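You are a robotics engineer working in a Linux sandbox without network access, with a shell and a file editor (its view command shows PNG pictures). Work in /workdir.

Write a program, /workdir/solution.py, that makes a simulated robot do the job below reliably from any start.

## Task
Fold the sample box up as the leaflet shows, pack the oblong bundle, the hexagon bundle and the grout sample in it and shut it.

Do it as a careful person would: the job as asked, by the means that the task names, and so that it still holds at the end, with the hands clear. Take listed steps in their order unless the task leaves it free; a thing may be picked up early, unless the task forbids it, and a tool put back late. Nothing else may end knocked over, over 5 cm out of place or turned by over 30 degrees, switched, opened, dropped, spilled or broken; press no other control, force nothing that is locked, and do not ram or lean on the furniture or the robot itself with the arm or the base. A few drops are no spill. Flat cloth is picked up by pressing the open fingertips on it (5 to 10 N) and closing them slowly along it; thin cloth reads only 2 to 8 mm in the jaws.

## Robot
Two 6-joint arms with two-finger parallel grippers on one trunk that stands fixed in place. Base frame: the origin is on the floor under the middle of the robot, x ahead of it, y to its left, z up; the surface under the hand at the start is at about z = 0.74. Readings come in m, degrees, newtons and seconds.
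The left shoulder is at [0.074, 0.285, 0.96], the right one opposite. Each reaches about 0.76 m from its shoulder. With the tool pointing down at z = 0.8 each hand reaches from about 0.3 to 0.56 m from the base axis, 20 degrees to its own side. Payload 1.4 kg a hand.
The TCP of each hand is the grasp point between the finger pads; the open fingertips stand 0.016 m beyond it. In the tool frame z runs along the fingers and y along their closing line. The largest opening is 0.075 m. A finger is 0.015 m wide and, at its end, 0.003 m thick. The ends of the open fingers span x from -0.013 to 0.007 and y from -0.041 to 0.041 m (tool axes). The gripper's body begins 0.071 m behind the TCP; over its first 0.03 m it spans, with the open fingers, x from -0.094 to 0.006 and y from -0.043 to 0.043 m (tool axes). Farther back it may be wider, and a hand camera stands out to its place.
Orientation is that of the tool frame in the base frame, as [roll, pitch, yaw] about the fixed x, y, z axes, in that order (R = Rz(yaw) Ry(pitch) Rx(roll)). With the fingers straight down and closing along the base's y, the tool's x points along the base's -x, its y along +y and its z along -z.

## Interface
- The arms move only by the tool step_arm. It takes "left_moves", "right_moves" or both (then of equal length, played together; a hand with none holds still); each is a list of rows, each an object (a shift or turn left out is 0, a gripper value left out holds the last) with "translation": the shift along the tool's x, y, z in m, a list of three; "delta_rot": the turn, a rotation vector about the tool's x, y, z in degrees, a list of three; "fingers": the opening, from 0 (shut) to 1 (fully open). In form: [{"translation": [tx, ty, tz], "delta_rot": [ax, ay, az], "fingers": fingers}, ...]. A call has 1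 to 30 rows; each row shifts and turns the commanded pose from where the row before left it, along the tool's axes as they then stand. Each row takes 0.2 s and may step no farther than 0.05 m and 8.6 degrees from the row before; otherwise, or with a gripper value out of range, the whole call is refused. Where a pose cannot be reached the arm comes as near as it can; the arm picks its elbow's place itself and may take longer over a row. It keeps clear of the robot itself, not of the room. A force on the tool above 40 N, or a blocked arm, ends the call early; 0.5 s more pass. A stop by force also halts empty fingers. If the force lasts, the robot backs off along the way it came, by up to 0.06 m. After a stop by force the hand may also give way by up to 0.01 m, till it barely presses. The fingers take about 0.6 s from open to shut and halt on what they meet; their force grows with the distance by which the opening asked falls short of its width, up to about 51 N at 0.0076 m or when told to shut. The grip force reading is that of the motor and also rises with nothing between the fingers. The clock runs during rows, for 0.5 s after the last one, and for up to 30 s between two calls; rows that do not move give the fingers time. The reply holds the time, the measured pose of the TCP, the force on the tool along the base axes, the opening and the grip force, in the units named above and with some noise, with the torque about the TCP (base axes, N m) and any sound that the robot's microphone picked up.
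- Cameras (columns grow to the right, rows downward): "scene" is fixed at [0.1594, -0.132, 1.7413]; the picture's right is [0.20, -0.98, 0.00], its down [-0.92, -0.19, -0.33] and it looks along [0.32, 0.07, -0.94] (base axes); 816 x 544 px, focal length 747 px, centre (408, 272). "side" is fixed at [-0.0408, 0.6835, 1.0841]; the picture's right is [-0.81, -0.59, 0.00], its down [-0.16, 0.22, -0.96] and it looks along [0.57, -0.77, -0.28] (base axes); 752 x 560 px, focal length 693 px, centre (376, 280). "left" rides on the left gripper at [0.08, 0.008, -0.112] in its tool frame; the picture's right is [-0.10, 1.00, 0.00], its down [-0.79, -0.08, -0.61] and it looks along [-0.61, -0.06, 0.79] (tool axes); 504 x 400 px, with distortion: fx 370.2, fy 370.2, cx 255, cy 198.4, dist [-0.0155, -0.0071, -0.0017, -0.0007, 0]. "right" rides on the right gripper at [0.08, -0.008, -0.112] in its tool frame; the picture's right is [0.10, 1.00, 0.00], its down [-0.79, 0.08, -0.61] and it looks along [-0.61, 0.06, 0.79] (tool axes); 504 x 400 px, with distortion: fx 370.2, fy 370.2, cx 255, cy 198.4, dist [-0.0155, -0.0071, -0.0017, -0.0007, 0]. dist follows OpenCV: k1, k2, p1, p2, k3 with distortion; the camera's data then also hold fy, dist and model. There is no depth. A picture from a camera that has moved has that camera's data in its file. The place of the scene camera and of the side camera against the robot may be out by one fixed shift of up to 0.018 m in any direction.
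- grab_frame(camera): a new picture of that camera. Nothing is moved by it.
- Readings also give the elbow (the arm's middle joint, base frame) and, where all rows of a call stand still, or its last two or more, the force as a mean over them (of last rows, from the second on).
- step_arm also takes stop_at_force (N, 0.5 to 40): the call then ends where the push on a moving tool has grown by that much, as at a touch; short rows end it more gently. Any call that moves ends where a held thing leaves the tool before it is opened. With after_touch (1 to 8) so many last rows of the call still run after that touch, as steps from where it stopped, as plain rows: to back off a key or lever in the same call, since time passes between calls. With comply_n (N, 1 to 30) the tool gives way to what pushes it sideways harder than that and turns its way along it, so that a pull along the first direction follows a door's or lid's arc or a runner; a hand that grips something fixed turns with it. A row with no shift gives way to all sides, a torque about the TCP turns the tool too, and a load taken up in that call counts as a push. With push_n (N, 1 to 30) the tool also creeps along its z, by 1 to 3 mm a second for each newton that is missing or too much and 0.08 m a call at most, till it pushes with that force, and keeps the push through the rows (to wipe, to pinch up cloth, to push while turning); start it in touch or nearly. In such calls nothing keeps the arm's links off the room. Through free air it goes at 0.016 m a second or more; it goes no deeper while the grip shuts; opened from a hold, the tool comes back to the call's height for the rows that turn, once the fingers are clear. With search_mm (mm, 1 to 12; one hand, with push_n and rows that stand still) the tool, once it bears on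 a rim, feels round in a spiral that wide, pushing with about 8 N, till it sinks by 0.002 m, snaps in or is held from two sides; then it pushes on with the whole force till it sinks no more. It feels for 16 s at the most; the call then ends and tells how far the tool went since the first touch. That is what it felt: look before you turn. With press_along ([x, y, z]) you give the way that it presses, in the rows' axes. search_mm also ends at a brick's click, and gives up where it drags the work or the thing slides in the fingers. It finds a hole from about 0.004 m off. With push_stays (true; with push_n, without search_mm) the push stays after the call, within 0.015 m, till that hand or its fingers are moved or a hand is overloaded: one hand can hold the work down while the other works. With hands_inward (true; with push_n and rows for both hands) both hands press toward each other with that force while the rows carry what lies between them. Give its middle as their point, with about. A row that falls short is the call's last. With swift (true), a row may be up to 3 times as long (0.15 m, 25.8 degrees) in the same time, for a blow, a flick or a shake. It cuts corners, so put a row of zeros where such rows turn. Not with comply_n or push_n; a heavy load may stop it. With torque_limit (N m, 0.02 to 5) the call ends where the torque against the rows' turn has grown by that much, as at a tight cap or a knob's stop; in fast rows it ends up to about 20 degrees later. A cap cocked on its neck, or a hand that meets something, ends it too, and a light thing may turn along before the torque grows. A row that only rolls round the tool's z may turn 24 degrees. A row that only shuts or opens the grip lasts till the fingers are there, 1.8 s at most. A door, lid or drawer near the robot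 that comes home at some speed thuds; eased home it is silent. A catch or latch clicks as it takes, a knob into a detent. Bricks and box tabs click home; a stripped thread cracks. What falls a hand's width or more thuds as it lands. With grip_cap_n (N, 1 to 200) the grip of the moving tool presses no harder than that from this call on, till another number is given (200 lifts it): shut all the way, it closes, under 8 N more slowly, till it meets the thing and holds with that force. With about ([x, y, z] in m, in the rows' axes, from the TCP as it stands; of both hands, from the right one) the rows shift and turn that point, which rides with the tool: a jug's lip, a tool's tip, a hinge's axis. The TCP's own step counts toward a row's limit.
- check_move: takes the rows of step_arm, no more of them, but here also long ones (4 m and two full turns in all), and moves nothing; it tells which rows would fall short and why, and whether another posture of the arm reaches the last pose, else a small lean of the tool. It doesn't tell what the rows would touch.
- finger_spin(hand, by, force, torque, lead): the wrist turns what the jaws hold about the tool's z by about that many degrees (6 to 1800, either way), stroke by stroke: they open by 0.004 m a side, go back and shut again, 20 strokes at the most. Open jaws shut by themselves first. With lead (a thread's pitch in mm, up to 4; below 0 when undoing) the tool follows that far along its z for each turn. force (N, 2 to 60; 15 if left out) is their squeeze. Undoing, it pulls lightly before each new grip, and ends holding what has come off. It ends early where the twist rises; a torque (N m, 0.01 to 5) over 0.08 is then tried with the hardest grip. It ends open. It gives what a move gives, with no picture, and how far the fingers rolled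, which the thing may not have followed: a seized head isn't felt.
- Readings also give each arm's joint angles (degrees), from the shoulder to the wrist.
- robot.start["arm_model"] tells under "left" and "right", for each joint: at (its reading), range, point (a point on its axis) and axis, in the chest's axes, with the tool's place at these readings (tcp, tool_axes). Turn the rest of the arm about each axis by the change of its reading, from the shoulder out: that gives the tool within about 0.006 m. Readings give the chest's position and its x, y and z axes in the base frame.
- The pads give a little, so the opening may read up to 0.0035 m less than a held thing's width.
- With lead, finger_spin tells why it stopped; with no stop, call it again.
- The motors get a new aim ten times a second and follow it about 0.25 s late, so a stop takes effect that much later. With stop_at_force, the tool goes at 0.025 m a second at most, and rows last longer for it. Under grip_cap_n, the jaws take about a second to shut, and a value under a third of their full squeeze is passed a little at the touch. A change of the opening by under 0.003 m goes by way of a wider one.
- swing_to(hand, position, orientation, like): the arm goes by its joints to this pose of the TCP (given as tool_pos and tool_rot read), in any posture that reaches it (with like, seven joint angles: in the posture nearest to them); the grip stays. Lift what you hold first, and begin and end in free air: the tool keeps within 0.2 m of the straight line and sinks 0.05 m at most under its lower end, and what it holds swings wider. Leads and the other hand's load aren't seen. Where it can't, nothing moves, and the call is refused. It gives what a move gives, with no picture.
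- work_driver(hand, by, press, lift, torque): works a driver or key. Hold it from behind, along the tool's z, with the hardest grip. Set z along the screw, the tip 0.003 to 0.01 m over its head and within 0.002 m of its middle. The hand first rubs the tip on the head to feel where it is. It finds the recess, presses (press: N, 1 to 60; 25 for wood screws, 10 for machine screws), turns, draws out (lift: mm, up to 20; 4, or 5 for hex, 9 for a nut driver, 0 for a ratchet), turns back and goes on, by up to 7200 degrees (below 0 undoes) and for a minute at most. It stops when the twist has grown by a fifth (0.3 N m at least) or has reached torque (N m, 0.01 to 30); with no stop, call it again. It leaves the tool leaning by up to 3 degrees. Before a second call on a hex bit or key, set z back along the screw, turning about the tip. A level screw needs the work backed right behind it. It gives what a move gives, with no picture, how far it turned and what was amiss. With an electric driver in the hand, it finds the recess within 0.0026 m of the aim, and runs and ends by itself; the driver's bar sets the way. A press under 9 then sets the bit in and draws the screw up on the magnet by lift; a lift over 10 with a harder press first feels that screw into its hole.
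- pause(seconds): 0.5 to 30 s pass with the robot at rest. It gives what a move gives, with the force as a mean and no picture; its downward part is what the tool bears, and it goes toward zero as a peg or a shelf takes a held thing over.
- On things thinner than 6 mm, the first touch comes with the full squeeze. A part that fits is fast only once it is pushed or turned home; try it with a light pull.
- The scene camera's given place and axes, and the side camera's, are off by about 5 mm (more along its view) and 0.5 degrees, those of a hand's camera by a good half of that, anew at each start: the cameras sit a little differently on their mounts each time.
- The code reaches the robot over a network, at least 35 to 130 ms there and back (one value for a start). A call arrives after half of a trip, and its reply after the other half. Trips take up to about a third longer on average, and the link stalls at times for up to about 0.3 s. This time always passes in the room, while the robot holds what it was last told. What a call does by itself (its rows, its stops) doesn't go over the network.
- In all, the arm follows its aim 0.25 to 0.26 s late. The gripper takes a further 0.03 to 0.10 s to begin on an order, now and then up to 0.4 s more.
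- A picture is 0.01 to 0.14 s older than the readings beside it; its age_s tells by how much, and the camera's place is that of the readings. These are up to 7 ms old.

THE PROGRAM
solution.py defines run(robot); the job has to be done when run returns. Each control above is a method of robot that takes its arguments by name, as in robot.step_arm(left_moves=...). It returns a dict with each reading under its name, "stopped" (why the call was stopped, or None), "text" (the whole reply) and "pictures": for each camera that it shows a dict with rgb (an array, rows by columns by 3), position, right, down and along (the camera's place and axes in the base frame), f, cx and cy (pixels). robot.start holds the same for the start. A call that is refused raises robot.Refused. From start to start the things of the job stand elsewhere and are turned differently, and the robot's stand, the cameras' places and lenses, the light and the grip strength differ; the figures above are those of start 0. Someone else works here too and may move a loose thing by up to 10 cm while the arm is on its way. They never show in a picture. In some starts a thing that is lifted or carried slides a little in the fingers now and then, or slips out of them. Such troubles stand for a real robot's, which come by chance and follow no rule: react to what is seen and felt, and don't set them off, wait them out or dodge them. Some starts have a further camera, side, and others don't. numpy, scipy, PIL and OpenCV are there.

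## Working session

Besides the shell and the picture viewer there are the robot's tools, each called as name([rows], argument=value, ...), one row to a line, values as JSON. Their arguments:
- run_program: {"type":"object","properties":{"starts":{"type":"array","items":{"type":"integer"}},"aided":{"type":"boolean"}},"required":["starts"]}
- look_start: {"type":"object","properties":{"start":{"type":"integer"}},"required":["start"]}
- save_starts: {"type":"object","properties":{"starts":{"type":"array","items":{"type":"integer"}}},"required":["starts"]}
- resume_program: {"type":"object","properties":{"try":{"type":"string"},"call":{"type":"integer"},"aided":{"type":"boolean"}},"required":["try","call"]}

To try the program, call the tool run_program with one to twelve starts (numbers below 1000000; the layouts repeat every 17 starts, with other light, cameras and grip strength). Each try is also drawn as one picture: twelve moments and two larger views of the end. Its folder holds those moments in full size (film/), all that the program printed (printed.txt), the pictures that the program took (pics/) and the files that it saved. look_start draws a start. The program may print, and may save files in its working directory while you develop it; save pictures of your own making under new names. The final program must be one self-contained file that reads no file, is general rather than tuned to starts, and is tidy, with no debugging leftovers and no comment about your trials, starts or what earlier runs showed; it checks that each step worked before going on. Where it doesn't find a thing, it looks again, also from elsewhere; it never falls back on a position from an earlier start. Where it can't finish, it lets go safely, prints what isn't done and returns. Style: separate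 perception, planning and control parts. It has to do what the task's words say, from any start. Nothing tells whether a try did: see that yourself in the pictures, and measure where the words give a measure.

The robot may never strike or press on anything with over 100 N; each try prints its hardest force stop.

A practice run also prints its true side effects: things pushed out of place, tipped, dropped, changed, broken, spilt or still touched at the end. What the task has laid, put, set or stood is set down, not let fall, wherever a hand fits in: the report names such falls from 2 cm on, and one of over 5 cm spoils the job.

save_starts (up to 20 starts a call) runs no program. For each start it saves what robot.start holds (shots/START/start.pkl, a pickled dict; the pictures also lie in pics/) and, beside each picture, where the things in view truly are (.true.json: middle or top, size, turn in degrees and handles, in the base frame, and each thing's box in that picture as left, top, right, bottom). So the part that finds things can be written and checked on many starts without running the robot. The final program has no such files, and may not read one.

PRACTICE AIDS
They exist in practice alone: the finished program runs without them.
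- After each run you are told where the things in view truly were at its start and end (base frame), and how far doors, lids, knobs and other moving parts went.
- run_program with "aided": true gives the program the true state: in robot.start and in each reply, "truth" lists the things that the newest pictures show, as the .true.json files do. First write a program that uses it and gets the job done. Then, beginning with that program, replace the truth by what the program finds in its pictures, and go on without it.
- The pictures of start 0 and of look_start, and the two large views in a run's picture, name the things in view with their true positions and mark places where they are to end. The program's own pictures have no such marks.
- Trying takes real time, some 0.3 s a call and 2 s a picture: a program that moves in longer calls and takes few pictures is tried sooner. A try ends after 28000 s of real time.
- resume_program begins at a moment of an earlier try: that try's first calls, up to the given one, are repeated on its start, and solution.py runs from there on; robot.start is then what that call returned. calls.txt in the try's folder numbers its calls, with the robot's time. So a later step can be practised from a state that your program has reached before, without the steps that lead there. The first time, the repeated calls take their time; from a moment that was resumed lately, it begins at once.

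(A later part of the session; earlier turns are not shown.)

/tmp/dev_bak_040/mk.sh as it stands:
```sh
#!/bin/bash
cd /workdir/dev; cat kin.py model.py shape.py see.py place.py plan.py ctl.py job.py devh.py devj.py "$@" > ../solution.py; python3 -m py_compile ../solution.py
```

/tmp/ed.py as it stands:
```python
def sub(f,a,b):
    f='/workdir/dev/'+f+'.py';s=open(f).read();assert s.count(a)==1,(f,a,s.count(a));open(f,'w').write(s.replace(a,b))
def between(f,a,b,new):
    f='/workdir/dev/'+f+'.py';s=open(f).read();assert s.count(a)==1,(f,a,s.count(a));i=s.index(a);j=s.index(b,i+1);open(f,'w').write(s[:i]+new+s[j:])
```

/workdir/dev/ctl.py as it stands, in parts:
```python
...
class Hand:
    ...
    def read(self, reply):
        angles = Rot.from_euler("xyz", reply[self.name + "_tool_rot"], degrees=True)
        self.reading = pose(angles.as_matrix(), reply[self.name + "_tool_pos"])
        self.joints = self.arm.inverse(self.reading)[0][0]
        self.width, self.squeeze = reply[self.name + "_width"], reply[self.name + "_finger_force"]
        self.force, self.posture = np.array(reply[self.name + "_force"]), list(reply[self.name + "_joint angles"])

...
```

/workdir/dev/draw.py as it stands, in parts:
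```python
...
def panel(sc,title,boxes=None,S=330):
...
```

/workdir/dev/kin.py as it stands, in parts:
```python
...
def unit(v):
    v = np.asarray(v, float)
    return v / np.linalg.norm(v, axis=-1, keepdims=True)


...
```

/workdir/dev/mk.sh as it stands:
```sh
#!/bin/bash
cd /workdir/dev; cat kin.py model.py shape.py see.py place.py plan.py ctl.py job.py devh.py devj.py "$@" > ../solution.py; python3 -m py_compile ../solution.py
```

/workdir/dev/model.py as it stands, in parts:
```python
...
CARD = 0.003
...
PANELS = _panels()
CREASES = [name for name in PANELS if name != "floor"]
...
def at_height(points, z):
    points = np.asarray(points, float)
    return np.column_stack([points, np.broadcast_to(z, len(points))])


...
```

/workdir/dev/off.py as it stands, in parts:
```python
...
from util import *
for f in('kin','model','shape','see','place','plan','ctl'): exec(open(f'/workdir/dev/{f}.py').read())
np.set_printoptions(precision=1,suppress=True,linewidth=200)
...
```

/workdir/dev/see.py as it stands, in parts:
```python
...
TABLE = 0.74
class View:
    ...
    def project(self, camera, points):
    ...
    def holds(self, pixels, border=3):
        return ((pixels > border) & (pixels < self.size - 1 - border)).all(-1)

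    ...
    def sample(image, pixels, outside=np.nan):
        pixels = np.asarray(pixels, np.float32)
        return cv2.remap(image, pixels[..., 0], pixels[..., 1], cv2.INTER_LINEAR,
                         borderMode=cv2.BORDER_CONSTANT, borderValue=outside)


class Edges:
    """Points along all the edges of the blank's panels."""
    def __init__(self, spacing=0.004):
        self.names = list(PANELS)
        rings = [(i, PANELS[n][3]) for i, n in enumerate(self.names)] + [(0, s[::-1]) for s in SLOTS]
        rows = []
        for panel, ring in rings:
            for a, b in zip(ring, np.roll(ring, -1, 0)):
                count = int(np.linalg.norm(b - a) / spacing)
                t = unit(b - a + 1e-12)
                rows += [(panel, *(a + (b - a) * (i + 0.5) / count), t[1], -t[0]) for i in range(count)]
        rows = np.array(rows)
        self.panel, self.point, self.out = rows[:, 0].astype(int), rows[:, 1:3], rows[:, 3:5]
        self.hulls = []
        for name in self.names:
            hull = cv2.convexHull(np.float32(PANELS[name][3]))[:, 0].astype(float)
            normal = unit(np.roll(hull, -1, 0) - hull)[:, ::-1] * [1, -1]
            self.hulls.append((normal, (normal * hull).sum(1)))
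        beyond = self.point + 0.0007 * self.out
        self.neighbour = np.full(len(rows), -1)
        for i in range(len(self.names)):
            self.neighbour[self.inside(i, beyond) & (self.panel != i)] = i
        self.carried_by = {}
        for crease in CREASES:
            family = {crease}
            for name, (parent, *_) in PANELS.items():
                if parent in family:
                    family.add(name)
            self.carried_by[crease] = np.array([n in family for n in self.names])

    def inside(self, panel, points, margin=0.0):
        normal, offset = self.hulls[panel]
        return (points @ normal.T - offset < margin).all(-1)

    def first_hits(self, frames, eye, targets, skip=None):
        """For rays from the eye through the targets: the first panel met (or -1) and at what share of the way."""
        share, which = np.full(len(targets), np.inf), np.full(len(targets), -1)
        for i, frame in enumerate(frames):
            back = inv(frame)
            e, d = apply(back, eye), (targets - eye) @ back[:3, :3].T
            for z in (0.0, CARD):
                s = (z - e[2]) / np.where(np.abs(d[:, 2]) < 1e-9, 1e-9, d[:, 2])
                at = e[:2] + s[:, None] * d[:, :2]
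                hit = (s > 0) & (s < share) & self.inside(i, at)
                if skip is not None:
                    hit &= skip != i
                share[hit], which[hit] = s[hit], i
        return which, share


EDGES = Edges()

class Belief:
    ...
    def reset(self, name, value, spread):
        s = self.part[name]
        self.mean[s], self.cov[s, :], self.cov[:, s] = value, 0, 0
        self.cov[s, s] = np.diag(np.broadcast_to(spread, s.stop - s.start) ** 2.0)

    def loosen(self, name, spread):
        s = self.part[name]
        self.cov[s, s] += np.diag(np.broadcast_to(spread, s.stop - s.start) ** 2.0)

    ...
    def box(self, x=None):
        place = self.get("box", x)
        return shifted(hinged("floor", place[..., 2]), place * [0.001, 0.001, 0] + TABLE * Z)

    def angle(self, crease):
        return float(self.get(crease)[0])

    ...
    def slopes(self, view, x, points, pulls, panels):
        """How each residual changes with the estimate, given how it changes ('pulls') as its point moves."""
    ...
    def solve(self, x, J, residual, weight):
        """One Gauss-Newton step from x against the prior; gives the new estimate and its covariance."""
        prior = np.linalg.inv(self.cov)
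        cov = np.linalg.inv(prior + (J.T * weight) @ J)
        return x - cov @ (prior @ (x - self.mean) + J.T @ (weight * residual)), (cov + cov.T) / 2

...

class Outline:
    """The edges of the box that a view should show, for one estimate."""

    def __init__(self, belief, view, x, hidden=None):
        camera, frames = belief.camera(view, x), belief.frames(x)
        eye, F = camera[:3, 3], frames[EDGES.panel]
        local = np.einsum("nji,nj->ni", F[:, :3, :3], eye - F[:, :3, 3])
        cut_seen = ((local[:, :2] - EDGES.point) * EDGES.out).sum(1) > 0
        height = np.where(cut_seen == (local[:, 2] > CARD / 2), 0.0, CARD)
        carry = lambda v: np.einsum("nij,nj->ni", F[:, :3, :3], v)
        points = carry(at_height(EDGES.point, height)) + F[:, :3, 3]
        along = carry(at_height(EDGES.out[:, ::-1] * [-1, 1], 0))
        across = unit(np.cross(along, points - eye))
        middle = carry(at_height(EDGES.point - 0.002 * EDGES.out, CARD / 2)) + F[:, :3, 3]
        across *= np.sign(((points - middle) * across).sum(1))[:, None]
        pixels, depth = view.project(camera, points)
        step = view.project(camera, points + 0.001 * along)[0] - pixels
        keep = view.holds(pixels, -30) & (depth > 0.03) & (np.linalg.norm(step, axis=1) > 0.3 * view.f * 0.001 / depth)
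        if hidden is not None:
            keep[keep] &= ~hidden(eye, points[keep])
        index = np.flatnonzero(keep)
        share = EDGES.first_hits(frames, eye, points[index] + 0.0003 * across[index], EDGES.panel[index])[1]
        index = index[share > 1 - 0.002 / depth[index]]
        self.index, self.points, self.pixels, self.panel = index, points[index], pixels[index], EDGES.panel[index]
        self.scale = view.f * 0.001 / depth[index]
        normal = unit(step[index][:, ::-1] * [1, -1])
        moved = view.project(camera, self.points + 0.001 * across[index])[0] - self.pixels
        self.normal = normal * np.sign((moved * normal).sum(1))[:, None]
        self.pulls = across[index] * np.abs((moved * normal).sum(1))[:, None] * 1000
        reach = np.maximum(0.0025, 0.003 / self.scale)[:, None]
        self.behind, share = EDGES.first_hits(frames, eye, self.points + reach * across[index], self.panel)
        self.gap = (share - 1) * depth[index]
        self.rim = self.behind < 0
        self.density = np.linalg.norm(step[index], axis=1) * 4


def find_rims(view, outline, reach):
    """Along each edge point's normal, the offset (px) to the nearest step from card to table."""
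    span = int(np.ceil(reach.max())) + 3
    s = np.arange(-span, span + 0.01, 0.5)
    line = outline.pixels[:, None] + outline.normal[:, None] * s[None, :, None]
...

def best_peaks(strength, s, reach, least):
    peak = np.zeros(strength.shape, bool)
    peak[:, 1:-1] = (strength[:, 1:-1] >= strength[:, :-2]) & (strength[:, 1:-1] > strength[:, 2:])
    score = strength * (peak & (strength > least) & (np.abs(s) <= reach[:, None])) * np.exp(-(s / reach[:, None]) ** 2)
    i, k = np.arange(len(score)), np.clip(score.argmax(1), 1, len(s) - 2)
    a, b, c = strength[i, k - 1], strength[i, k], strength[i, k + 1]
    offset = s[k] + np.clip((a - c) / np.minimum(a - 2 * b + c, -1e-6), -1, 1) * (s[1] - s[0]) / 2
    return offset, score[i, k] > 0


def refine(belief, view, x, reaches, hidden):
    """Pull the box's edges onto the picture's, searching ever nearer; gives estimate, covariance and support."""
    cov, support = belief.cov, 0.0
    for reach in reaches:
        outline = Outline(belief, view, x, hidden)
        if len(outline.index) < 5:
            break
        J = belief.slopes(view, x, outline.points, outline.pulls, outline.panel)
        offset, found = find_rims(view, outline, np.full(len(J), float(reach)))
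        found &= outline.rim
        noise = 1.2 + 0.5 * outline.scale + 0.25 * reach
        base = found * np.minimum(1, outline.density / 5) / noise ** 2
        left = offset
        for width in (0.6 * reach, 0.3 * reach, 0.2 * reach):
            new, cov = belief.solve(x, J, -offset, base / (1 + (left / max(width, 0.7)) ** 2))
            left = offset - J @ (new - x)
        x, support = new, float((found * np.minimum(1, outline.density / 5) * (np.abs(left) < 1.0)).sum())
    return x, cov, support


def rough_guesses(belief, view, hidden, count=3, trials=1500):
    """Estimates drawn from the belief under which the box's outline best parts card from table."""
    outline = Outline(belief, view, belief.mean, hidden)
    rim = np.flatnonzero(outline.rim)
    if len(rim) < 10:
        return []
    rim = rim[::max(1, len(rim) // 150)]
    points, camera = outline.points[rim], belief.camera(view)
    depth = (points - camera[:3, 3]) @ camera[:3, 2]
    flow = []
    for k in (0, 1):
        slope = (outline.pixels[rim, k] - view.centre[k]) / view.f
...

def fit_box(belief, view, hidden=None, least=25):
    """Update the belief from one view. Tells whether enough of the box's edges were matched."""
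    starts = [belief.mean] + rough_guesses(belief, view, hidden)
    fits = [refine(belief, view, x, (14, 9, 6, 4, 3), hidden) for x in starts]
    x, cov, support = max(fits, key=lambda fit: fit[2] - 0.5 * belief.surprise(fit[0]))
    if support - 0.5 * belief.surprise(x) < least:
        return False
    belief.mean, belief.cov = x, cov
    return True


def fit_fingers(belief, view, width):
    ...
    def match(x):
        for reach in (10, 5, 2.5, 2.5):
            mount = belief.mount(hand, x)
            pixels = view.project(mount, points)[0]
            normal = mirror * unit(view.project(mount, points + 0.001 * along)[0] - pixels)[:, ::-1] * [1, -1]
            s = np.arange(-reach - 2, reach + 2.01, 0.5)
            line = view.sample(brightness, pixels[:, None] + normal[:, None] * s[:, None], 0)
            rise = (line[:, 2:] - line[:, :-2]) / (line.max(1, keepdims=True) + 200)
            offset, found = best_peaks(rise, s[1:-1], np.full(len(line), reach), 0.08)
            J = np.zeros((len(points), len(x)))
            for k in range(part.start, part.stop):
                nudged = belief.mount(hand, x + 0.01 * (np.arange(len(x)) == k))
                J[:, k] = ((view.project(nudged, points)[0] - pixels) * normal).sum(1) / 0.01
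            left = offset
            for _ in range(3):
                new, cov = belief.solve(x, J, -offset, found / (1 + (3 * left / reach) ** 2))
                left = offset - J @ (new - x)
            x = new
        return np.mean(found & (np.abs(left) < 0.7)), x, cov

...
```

View /tmp/m.png

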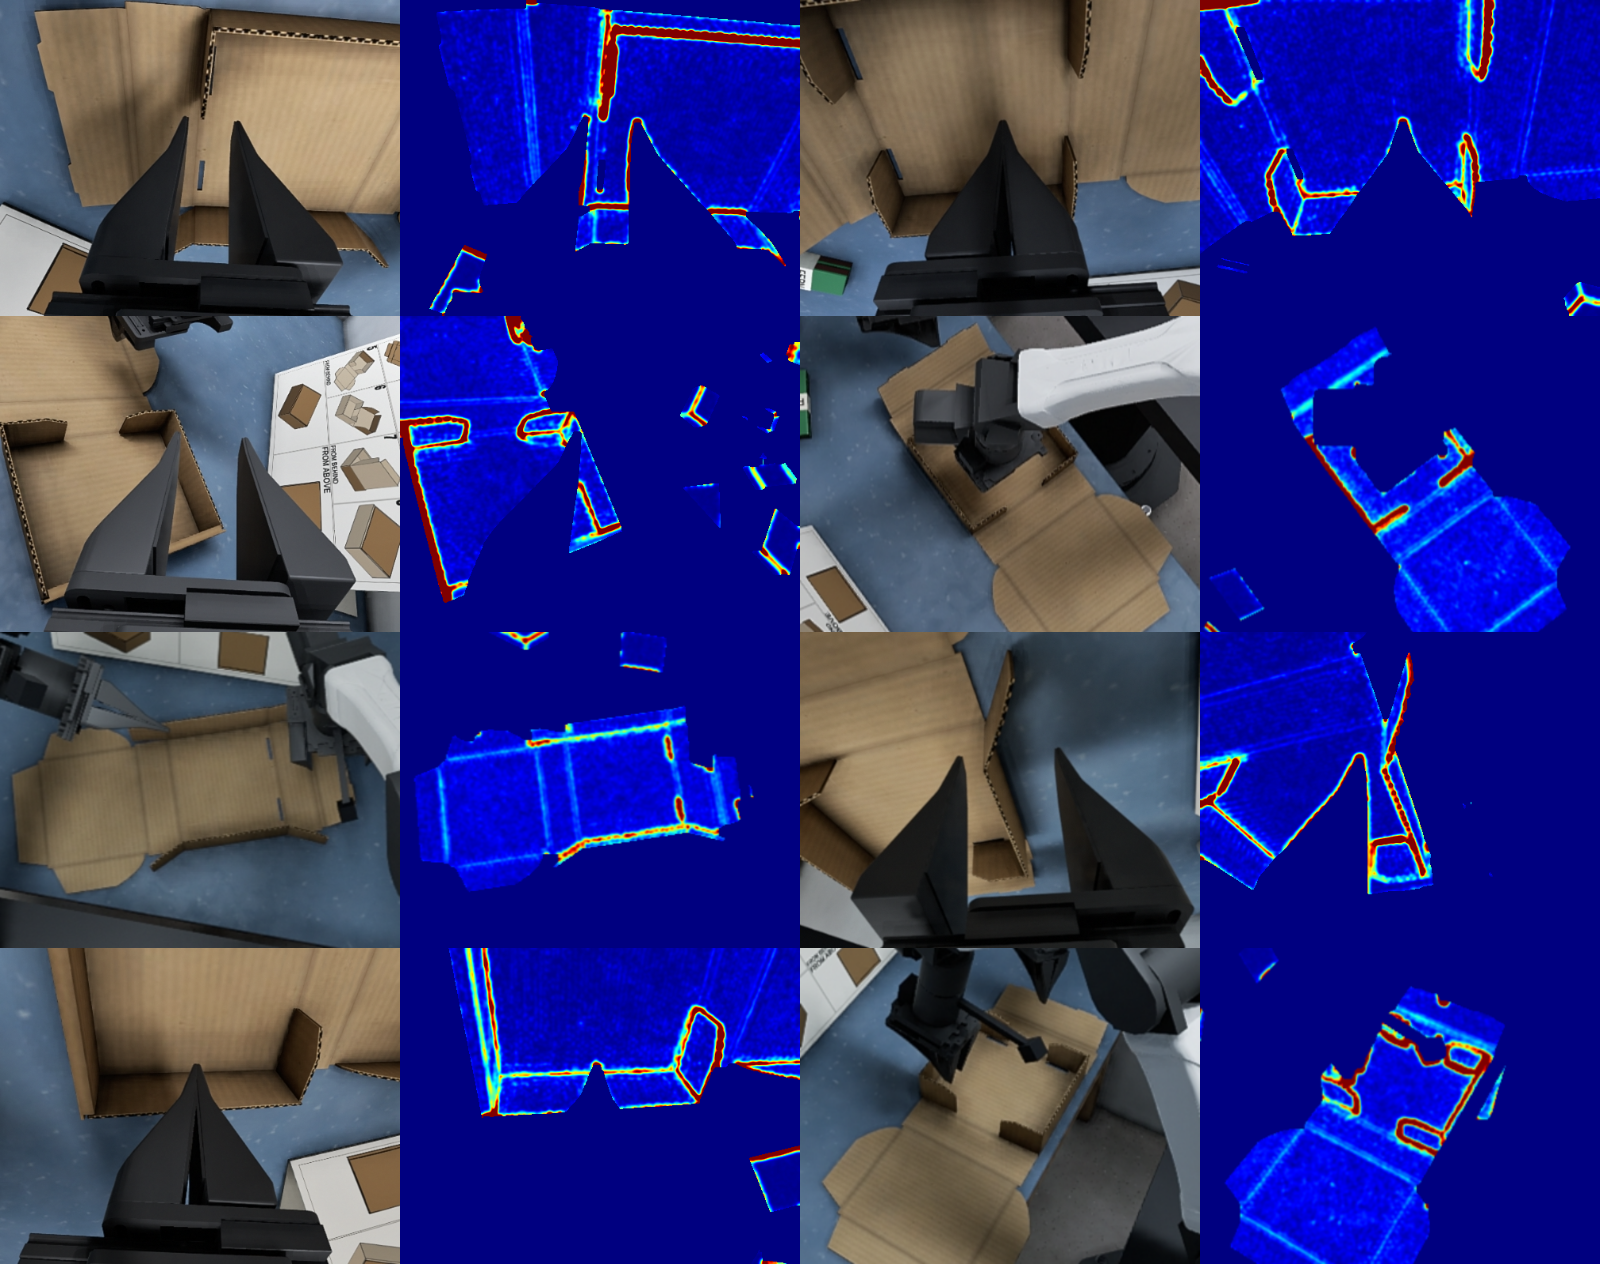

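```bash
cd /workdir; cat > /tmp/e1.py <<'E'
exec(open('/tmp/ed.py').read())
between('see','    def first_hits','EDGES = Edges()','''    def first_hits(self, frames, eye, targets, skip, faces=(0.0, CARD)):
        """For rays from the eye through the targets: the first panel met (or -1) and at what share of the way."""
        share, which = np.full(targets.shape[:-1], np.inf), np.full(targets.shape[:-1], -1)
        for i, frame in enumerate(frames):
            e, d = (eye - frame[..., None, :3, 3]) @ frame[..., :3, :3], (targets - eye) @ frame[..., :3, :3]
            for z in faces:
                s = (z - e[..., 2]) / np.where(np.abs(d[..., 2]) < 1e-9, 1e-9, d[..., 2])
                hit = (s > 0) & (s < share) & (skip != i) & self.inside(i, e[..., :2] + s[..., None] * d[..., :2])
                share[hit], which[hit] = s[hit], i
        return which, share

    def family(self, creases):
        """Which panels these creases carry."""
        return np.any([np.zeros(len(self.names), bool)] + [self.carried_by[crease] for crease in creases], 0)


''')
sub('see','''        self.neighbour = np.full(len(rows), -1)
        for i in range(len(self.names)):
            self.neighbour[self.inside(i, beyond) & (self.panel != i)] = i
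''','''        self.free = ~np.any([self.inside(i, beyond) & (self.panel != i) for i in range(len(self.names))], 0)
        self.corners = [np.vstack([at_height(PANELS[name][3], z) for z in (0, CARD)]) for name in self.names]
''')
between('see','class Outline','def best_peaks','''class Outline:
    """The edges of these panels that a view should show, for one estimate: rims against the table, lines on card."""

    def __init__(self, belief, view, x, panels):
        camera, frames = belief.camera(view, x), belief.frames(x)
        eye, F = camera[:3, 3], frames[EDGES.panel]
        local = np.einsum("nji,nj->ni", F[:, :3, :3], eye - F[:, :3, 3])
        cut_seen = ((local[:, :2] - EDGES.point) * EDGES.out).sum(1) > 0
        height = np.where(cut_seen == (local[:, 2] > CARD / 2), 0.0, CARD)
        carry = lambda v: np.einsum("nij,nj->ni", F[:, :3, :3], v)
        points = carry(at_height(EDGES.point, height)) + F[:, :3, 3]
        along = carry(at_height(EDGES.out[:, ::-1] * [-1, 1], 0))
        across = unit(np.cross(along, points - eye))
        middle = carry(at_height(EDGES.point - 0.002 * EDGES.out, CARD / 2)) + F[:, :3, 3]
        across *= np.sign(((points - middle) * across).sum(1))[:, None]
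        pixels, depth = view.project(camera, points)
        step = view.project(camera, points + 0.001 * along)[0] - pixels
        keep = view.holds(pixels, -30) & (depth > 0.03) & (np.linalg.norm(step, axis=1) > 0.3 * view.f * 0.001 / depth)
        index = np.flatnonzero(keep & panels[EDGES.panel])
        share = EDGES.first_hits(frames, eye, points[index] + 0.0003 * across[index], EDGES.panel[index])[1]
        index = index[share > 1 - 0.002 / depth[index]]
        self.points, self.pixels, self.panel = points[index], pixels[index], EDGES.panel[index]
        self.scale = view.f * 0.001 / depth[index]
        normal = unit(step[index][:, ::-1] * [1, -1])
        moved = view.project(camera, self.points + 0.001 * across[index])[0] - self.pixels
        self.normal = normal * np.sign((moved * normal).sum(1))[:, None]
        self.pulls = across[index] * np.abs((moved * normal).sum(1))[:, None] * 1000
        reach = np.maximum(0.0025, 0.003 / self.scale)[:, None]
        self.rim = EDGES.first_hits(frames, eye, self.points + reach * across[index], self.panel)[0] < 0
        self.line = ~self.rim & EDGES.free[index] & (self.points[:, 2] > TABLE + 0.012)
        self.band = np.abs((F[index, :3, 2] * self.pulls).sum(1)) * CARD * cut_seen[index]
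        self.weight = np.minimum(1, np.linalg.norm(step[index], axis=1) * 0.8)


def find_edges(view, outline, reach):
    """Along each edge point's normal, the offset (px) to the nearest step from card to table, or to the nearest line."""
    s = np.arange(-reach - 3, reach + 3.01, 0.5)
    across = outline.pixels[:, None] + outline.normal[:, None] * (s - (outline.band * outline.line / 2)[:, None])[..., None]
    warmth, tint, lines = (view.sample(image, across) for image in (view.warmth, view.tint, view.lines))
    drop = np.where((tint[:, :-12] > 0.15) & (tint[:, 12:] < -0.12), warmth[:, 5:-7] - warmth[:, 7:-5], 0)
    ridge = np.where((lines[:, :-12] > 0) & (lines[:, 12:] > 0), 100 * lines[:, 6:-6], 0)
    return best_peaks(np.nan_to_num(drop * outline.rim[:, None] + ridge * outline.line[:, None]), s[6:-6], reach, 4)


''')
sub('see','(np.abs(s) <= reach[:, None])) * np.exp(-(s / reach[:, None]) ** 2)','(np.abs(s) <= reach)) * np.exp(-(s / reach) ** 2)')
sub('see','np.full(len(line), reach), 0.08','reach, 0.08')
between('see','def refine','    rim = np.flatnonzero','''def refine(belief, view, x, panels):
    """Pull the box's edges onto the picture's, searching ever nearer; gives estimate, covariance and support."""
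    cov, support = belief.cov, 0.0
    for reach in (14, 9, 6, 4, 3):
        outline = Outline(belief, view, x, panels)
        if len(outline.points) < 5:
            break
        J = belief.slopes(view, x, outline.points, outline.pulls, outline.panel)
        offset, found = find_edges(view, outline, reach)
        noise = (1.2 + 0.5 * outline.scale + 0.25 * reach) * (1 + outline.line * (0.6 + reach / 10))
        left = offset
        for width in (0.6 * reach, 0.3 * reach, 0.2 * reach):
            new, cov = belief.solve(x, J, -offset, found * outline.weight / noise ** 2 / (1 + (left / np.maximum(width, 0.7 + outline.line)) ** 2))
            left = offset - J @ (new - x)
        x, support = new, float((found * outline.weight * (np.abs(left) < 1.0 + outline.line) / (1 + outline.line)).sum())
    return x, cov, support


def rough_guesses(belief, view, panels, count=3, trials=1500):
    """Estimates drawn from the belief under which the box's outline best parts card from table."""
    outline = Outline(belief, view, belief.mean, panels)
''')
between('see','def fit_box','    x, cov, support = max','''def fit_box(belief, view, unsure=(), least=20):
    """Update the belief from one view, leaving out what the unsure creases carry. Tells whether enough edges matched."""
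    panels = ~EDGES.family(unsure)
    fits = [refine(belief, view, x, panels) for x in [belief.mean] + rough_guesses(belief, view, panels)]
''')
open('/workdir/dev/track.py','w').write('''

# ----------------------------------------------------------------------------- perception: keeping track of the box

class Evidence:
    """What a view says about the box's shape: where it shows card, where something else, and where lines."""

    def __init__(self, belief, view, arms):
        self.view, self.shrink = view, 2
        pixels, depth = view.project(belief.camera(view), arms[:, :3])
        covered = np.zeros(view.card.shape, np.uint8)
        for centre, far, radius in zip(pixels, depth, arms[:, 3]):
            if far > 0.02:
                cv2.circle(covered, tuple(centre.astype(int).tolist()), int(view.f * (1.2 * radius + 0.004) / far) + 3, 1, -1)
        kind = np.where(view.card, 1, -1.0 * ((covered == 0) | (view.tint < -0.28) & (view.light > 4.1)))
        self.kind = cv2.resize(np.float32(kind), None, fx=1 / self.shrink, fy=1 / self.shrink, interpolation=cv2.INTER_AREA)
        self.lines = cv2.GaussianBlur(np.clip(view.lines / 0.035 - 0.8, -0.5, 1) * (view.lines > 0), (0, 0), 1.2)
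        scale = view.f * 0.001 / np.linalg.norm(belief.camera(view)[:3, 3] - belief.box()[:3, 3])
        self.area = (self.shrink / scale) ** 2

    def masks(self, camera, frames, moving):
        """The box's silhouette for each of many sets of frames, between which only some panels differ."""
        corners = [self.view.project(camera, ring @ frame[:, :3, :3].transpose(0, 2, 1) + frame[:, None, :3, 3])
                   for ring, frame in zip(EDGES.corners, frames)]
        corners = [(np.int32(16 * ((pixels + 0.5) / self.shrink - 0.5)), depth.max(1) > 0.03) for pixels, depth in corners]

        def draw(mask, panels, k):
            for pixels, ahead in (corners[i] for i in np.flatnonzero(panels)):
                if ahead[k]:
                    cv2.fillConvexPoly(mask, cv2.convexHull(pixels[k]), 1, shift=4)
            return mask

        still = draw(np.zeros(self.kind.shape, np.uint8), ~moving, 0)
        return (draw(still.copy(), moving, k) for k in range(frames.shape[1]))

    def misfit(self, belief):
        """The area (square mm) in which the box is expected and something else is seen."""
        mask, = self.masks(belief.camera(self.view), belief.frames(belief.mean[None]), EDGES.family(()))
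        return self.area * (cv2.erode(mask, np.ones((3, 3))) * (self.kind < 0)).sum()

    def scores(self, camera, frames, moving, lines=True):
        """How well each of many shapes fits, roughly as log odds."""
        scores = np.array([cv2.mean(self.kind, mask)[0] * cv2.countNonZero(mask) for mask in self.masks(camera, frames, moving)])
        scores *= self.area / 130
        if lines:
            index = np.flatnonzero(EDGES.free & moving[EDGES.panel])[::2]
            F = frames[EDGES.panel[index]]
            points = (F[..., :3, :] @ np.column_stack([at_height(EDGES.point[index], CARD / 2), np.ones(len(index))])[:, None, :, None])
            points = points[..., 0].transpose(1, 0, 2)
            pixels, depth = self.view.project(camera, points)
            found = self.view.sample(self.lines, pixels, 0) * (depth > 0.03) * (points[..., 2] > TABLE + 0.009)
            some = np.abs(found).max(0) > 0
            share = EDGES.first_hits(frames, camera[:3, 3], points[:, some], EDGES.panel[index][some], (CARD / 2,))[1]
            scores += 0.5 * (found[:, some] * (share > 0.99)).sum(1)
        return scores


def doubt(off, spread):
    """Log odds against being so far off what was expected; surprises do happen."""
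    return 2.5 * np.log1p((off / spread) ** 2 / 4)


def scan_creases(belief, sights, creases):
    """Turn these creases, one at a time and with their neighbours, to where the box fits all views best."""
    cameras, x = [belief.camera(sight.view) for sight in sights], belief.mean.copy()
    at = {crease: belief.part[crease].start for crease in creases}
    index, spreads = list(at.values()), {}
    prior = np.sqrt(np.diag(belief.cov))[index]
    ways = [{crease: 1} for crease in creases] + [{PANELS[c][0]: k, c: -1} for c in creases if c in CHAINED and PANELS[c][0] in creases for k in (0.25, 0.5)]
    for round_ in range(3):
        before = x.copy()
        for way in ways:
            lead, size = max(way, key=lambda name: abs(way[name])), 1.2 if {"back", "lid"} & set(way) else 2.5
            reach = np.arange(1, 9) * size
            steps = np.r_[0, reach, -reach] if round_ or len(way) > 1 else np.r_[0, reach, -reach, np.arange(-60, 150, 1.6 * size) - x[at[lead]]]
            trials = np.tile(x, (len(steps), 1))
            for name, share in way.items():
                trials[:, at[name]] += share * steps
            frames = belief.frames(trials)
            scores = sum(sight.scores(camera, frames, EDGES.family(way)) for sight, camera in zip(sights, cameras))
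            scores -= doubt((trials - belief.mean)[:, index], prior).sum(1) + 1e3 * ~possible(belief, trials, frames)
            x = trials[scores.argmax()]
            if len(way) == 1:
                odds = np.exp(scores - scores.max())
                spreads[lead] = np.sqrt(odds @ (steps - steps[scores.argmax()]) ** 2 / odds.sum())
                spreads[lead] = max(spreads[lead], 0)
        if np.abs(x - before).max() < 2:
            break
    for crease, old in zip(creases, prior):
        if spreads[crease] < 0.6 * min(old, 11) or abs(x[at[crease]] - belief.angle(crease)) > old:
            belief.reset(crease, x[at[crease]], max(spreads[crease], SURE))


def possible(belief, trials, frames):
    """Which shapes keep above the table."""
    heights = [(ring @ frame[:, 2, :3].T + frame[:, 2, 3]).min(0) for ring, frame in zip(EDGES.corners, frames)]
    low = np.min(heights, 0)
    return low > min(low[0], TABLE) - 0.004


def search_box(belief, sights):
    """Find the box anew, within a hand's length of where it was."""
    cameras, random = [belief.camera(sight.view) for sight in sights], np.random.default_rng(0)
    best, part, everything = belief.mean[None], belief.part["box"], ~EDGES.family(())
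    for count, spread in ((300, 1), (150, 0.35), (100, 0.12), (60, 0.05), (60, 0.025)):
        trials = best[np.arange(count) % len(best)]
        trials[len(best):, part] += spread * random.normal(size=(count - len(best), 3)) * [55, 55, 16]
        frames = belief.frames(trials)
        scores = sum(sight.scores(camera, frames, everything, False) for sight, camera in zip(sights, cameras))
        best = trials[np.argsort(-scores)[:4]]
    belief.reset("box", best[0, part], [6, 6, 2])


SURE, CHAINED = 2.5, ("top", "inner", "lid", "flap")


def follow_box(belief, views, arms):
    """Update the belief from views taken together. Tells whether the box, as now believed, agrees with them."""
    sights = [Evidence(belief, view, arms) for view in views]

    def fit():
        unsure, cov = belief.unsure(SURE + 0.4), belief.cov.copy()
        if unsure:
            for view in views:
                fit_box(belief, view, unsure)
            belief.cov = cov
            scan_creases(belief, sights, unsure)
        seen = [fit_box(belief, view, belief.unsure(6)) for view in views]
        return max(sight.misfit(belief) for sight in sights), belief.mean.copy(), belief.cov.copy(), seen

    prior = belief.mean.copy(), belief.cov.copy()
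    fits = [fit()]
    if fits[0][0] > MISFIT:
        belief.mean, belief.cov = prior
        search_box(belief, sights)
        for crease in CREASES:
            belief.loosen(crease, 3)
        fits.append(fit())
    misfit, belief.mean, belief.cov, seen = min(fits, key=lambda fit: fit[0] * (1 if fit is fits[0] else 1.5))
    return misfit, seen, len(fits)


MISFIT = 1200
''')
E
python3 /tmp/e1.py; sed -i "s/'see','place'/'see','track','place'/" dev/off.py; sed -i 's/see.py place.py/see.py track.py place.py/' dev/mk.sh; grep -n "hidden\|'see'" dev/{sim,fake,devh,devj,plan,place}.py | cut -c1-160; grep -E "^(PLAN|DONE|REFIND|[a-z].*: )" runs/040_start7/log.txt | cut -c1-60 | sed -n 8,30p
```

```text
dev/devh.py:34:def overlay(belief,view,hidden=None):
dev/devh.py:35:    im=view.rgb.copy();o=Outline(belief,view,belief.mean,hidden)
dev/devh.py:38:def record(rig,view,before,ok,hidden=None):
dev/devh.py:41:    cv2.imwrite(f'o{spy.n:03d}_{view.name}.jpg',overlay(b,view,hidden)[...,::-1],[cv2.IMWRITE_JPEG_QUALITY,92])
REFIND [450.1 130.2 -10. ] [0.442, 0.144, 0.741] -9.0
PLAN 103 near 3.23 l c=0.59 at=0.0 tilt=8 az=135 x=-91 | r c
the near side: a move was stopped: stopped in row 1 (right h
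REFIND [448.7 132.6  -9.6] [0.474, 0.142, 0.742] -7.0
PLAN 142 near 2.35 r c=0.32 at=-55.0 tilt=24 az=-135 x=-45 |
DONE the near side 183 t=247 near=87 nfe=-13 nbe=-13
PLAN 183 slide [41. -1. 30.] 1 0.00 l c=0.00 at=[-122.    0.
REFIND [410. -10.  30.] [0.416, 0.007, 0.741] 30.0
PLAN 198 lift far 1.14 l c=1.14 at=[74. 55.  3.] tilt=7 az=7
PLAN 216 far 1.50 l c=0.86 at=55.0 tilt=40 az=68 x=144 | r c
DONE the far side 266 t=379 near=83 nfe=-13 nbe=-13 far=86 f
PLAN 266 lift front 0.30 r c=0.30 at=[ -15. -120.    3.] til
DONE the front wall's edge 286 t=412 top=4 inner=11 near=83 
PLAN 286 near front ear 150 lead 0 0.66 r c=0.40 at=[-121. -
DONE the near front ear 307 t=455 top=4 inner=11 near=87 nfe
PLAN 307 slide [39. -1. 10.] 1 0.00 l c=0.00 at=[-122.   55.
PLAN 320 far front ear 150 lead 22 1.47 r c=0.91 at=[ 121. -
DONE the far front ear 340 t=525 top=4 inner=11 near=85 nfe=
PLAN 340 slide [39.  2.  0.] 1 0.00 l c=0.00 at=[-122.    0.
PLAN 353 near back ear 150 lead 44 1.34 l c=0.24 at=[-121.  
DONE the near back ear 373 t=609 top=4 inner=11 near=88 nfe=
PLAN 373 far back ear 150 lead 0 1.12 l c=0.93 at=[121. 116.
DONE the far back ear 394 t=657 top=4 inner=11 near=88 nfe=8
```

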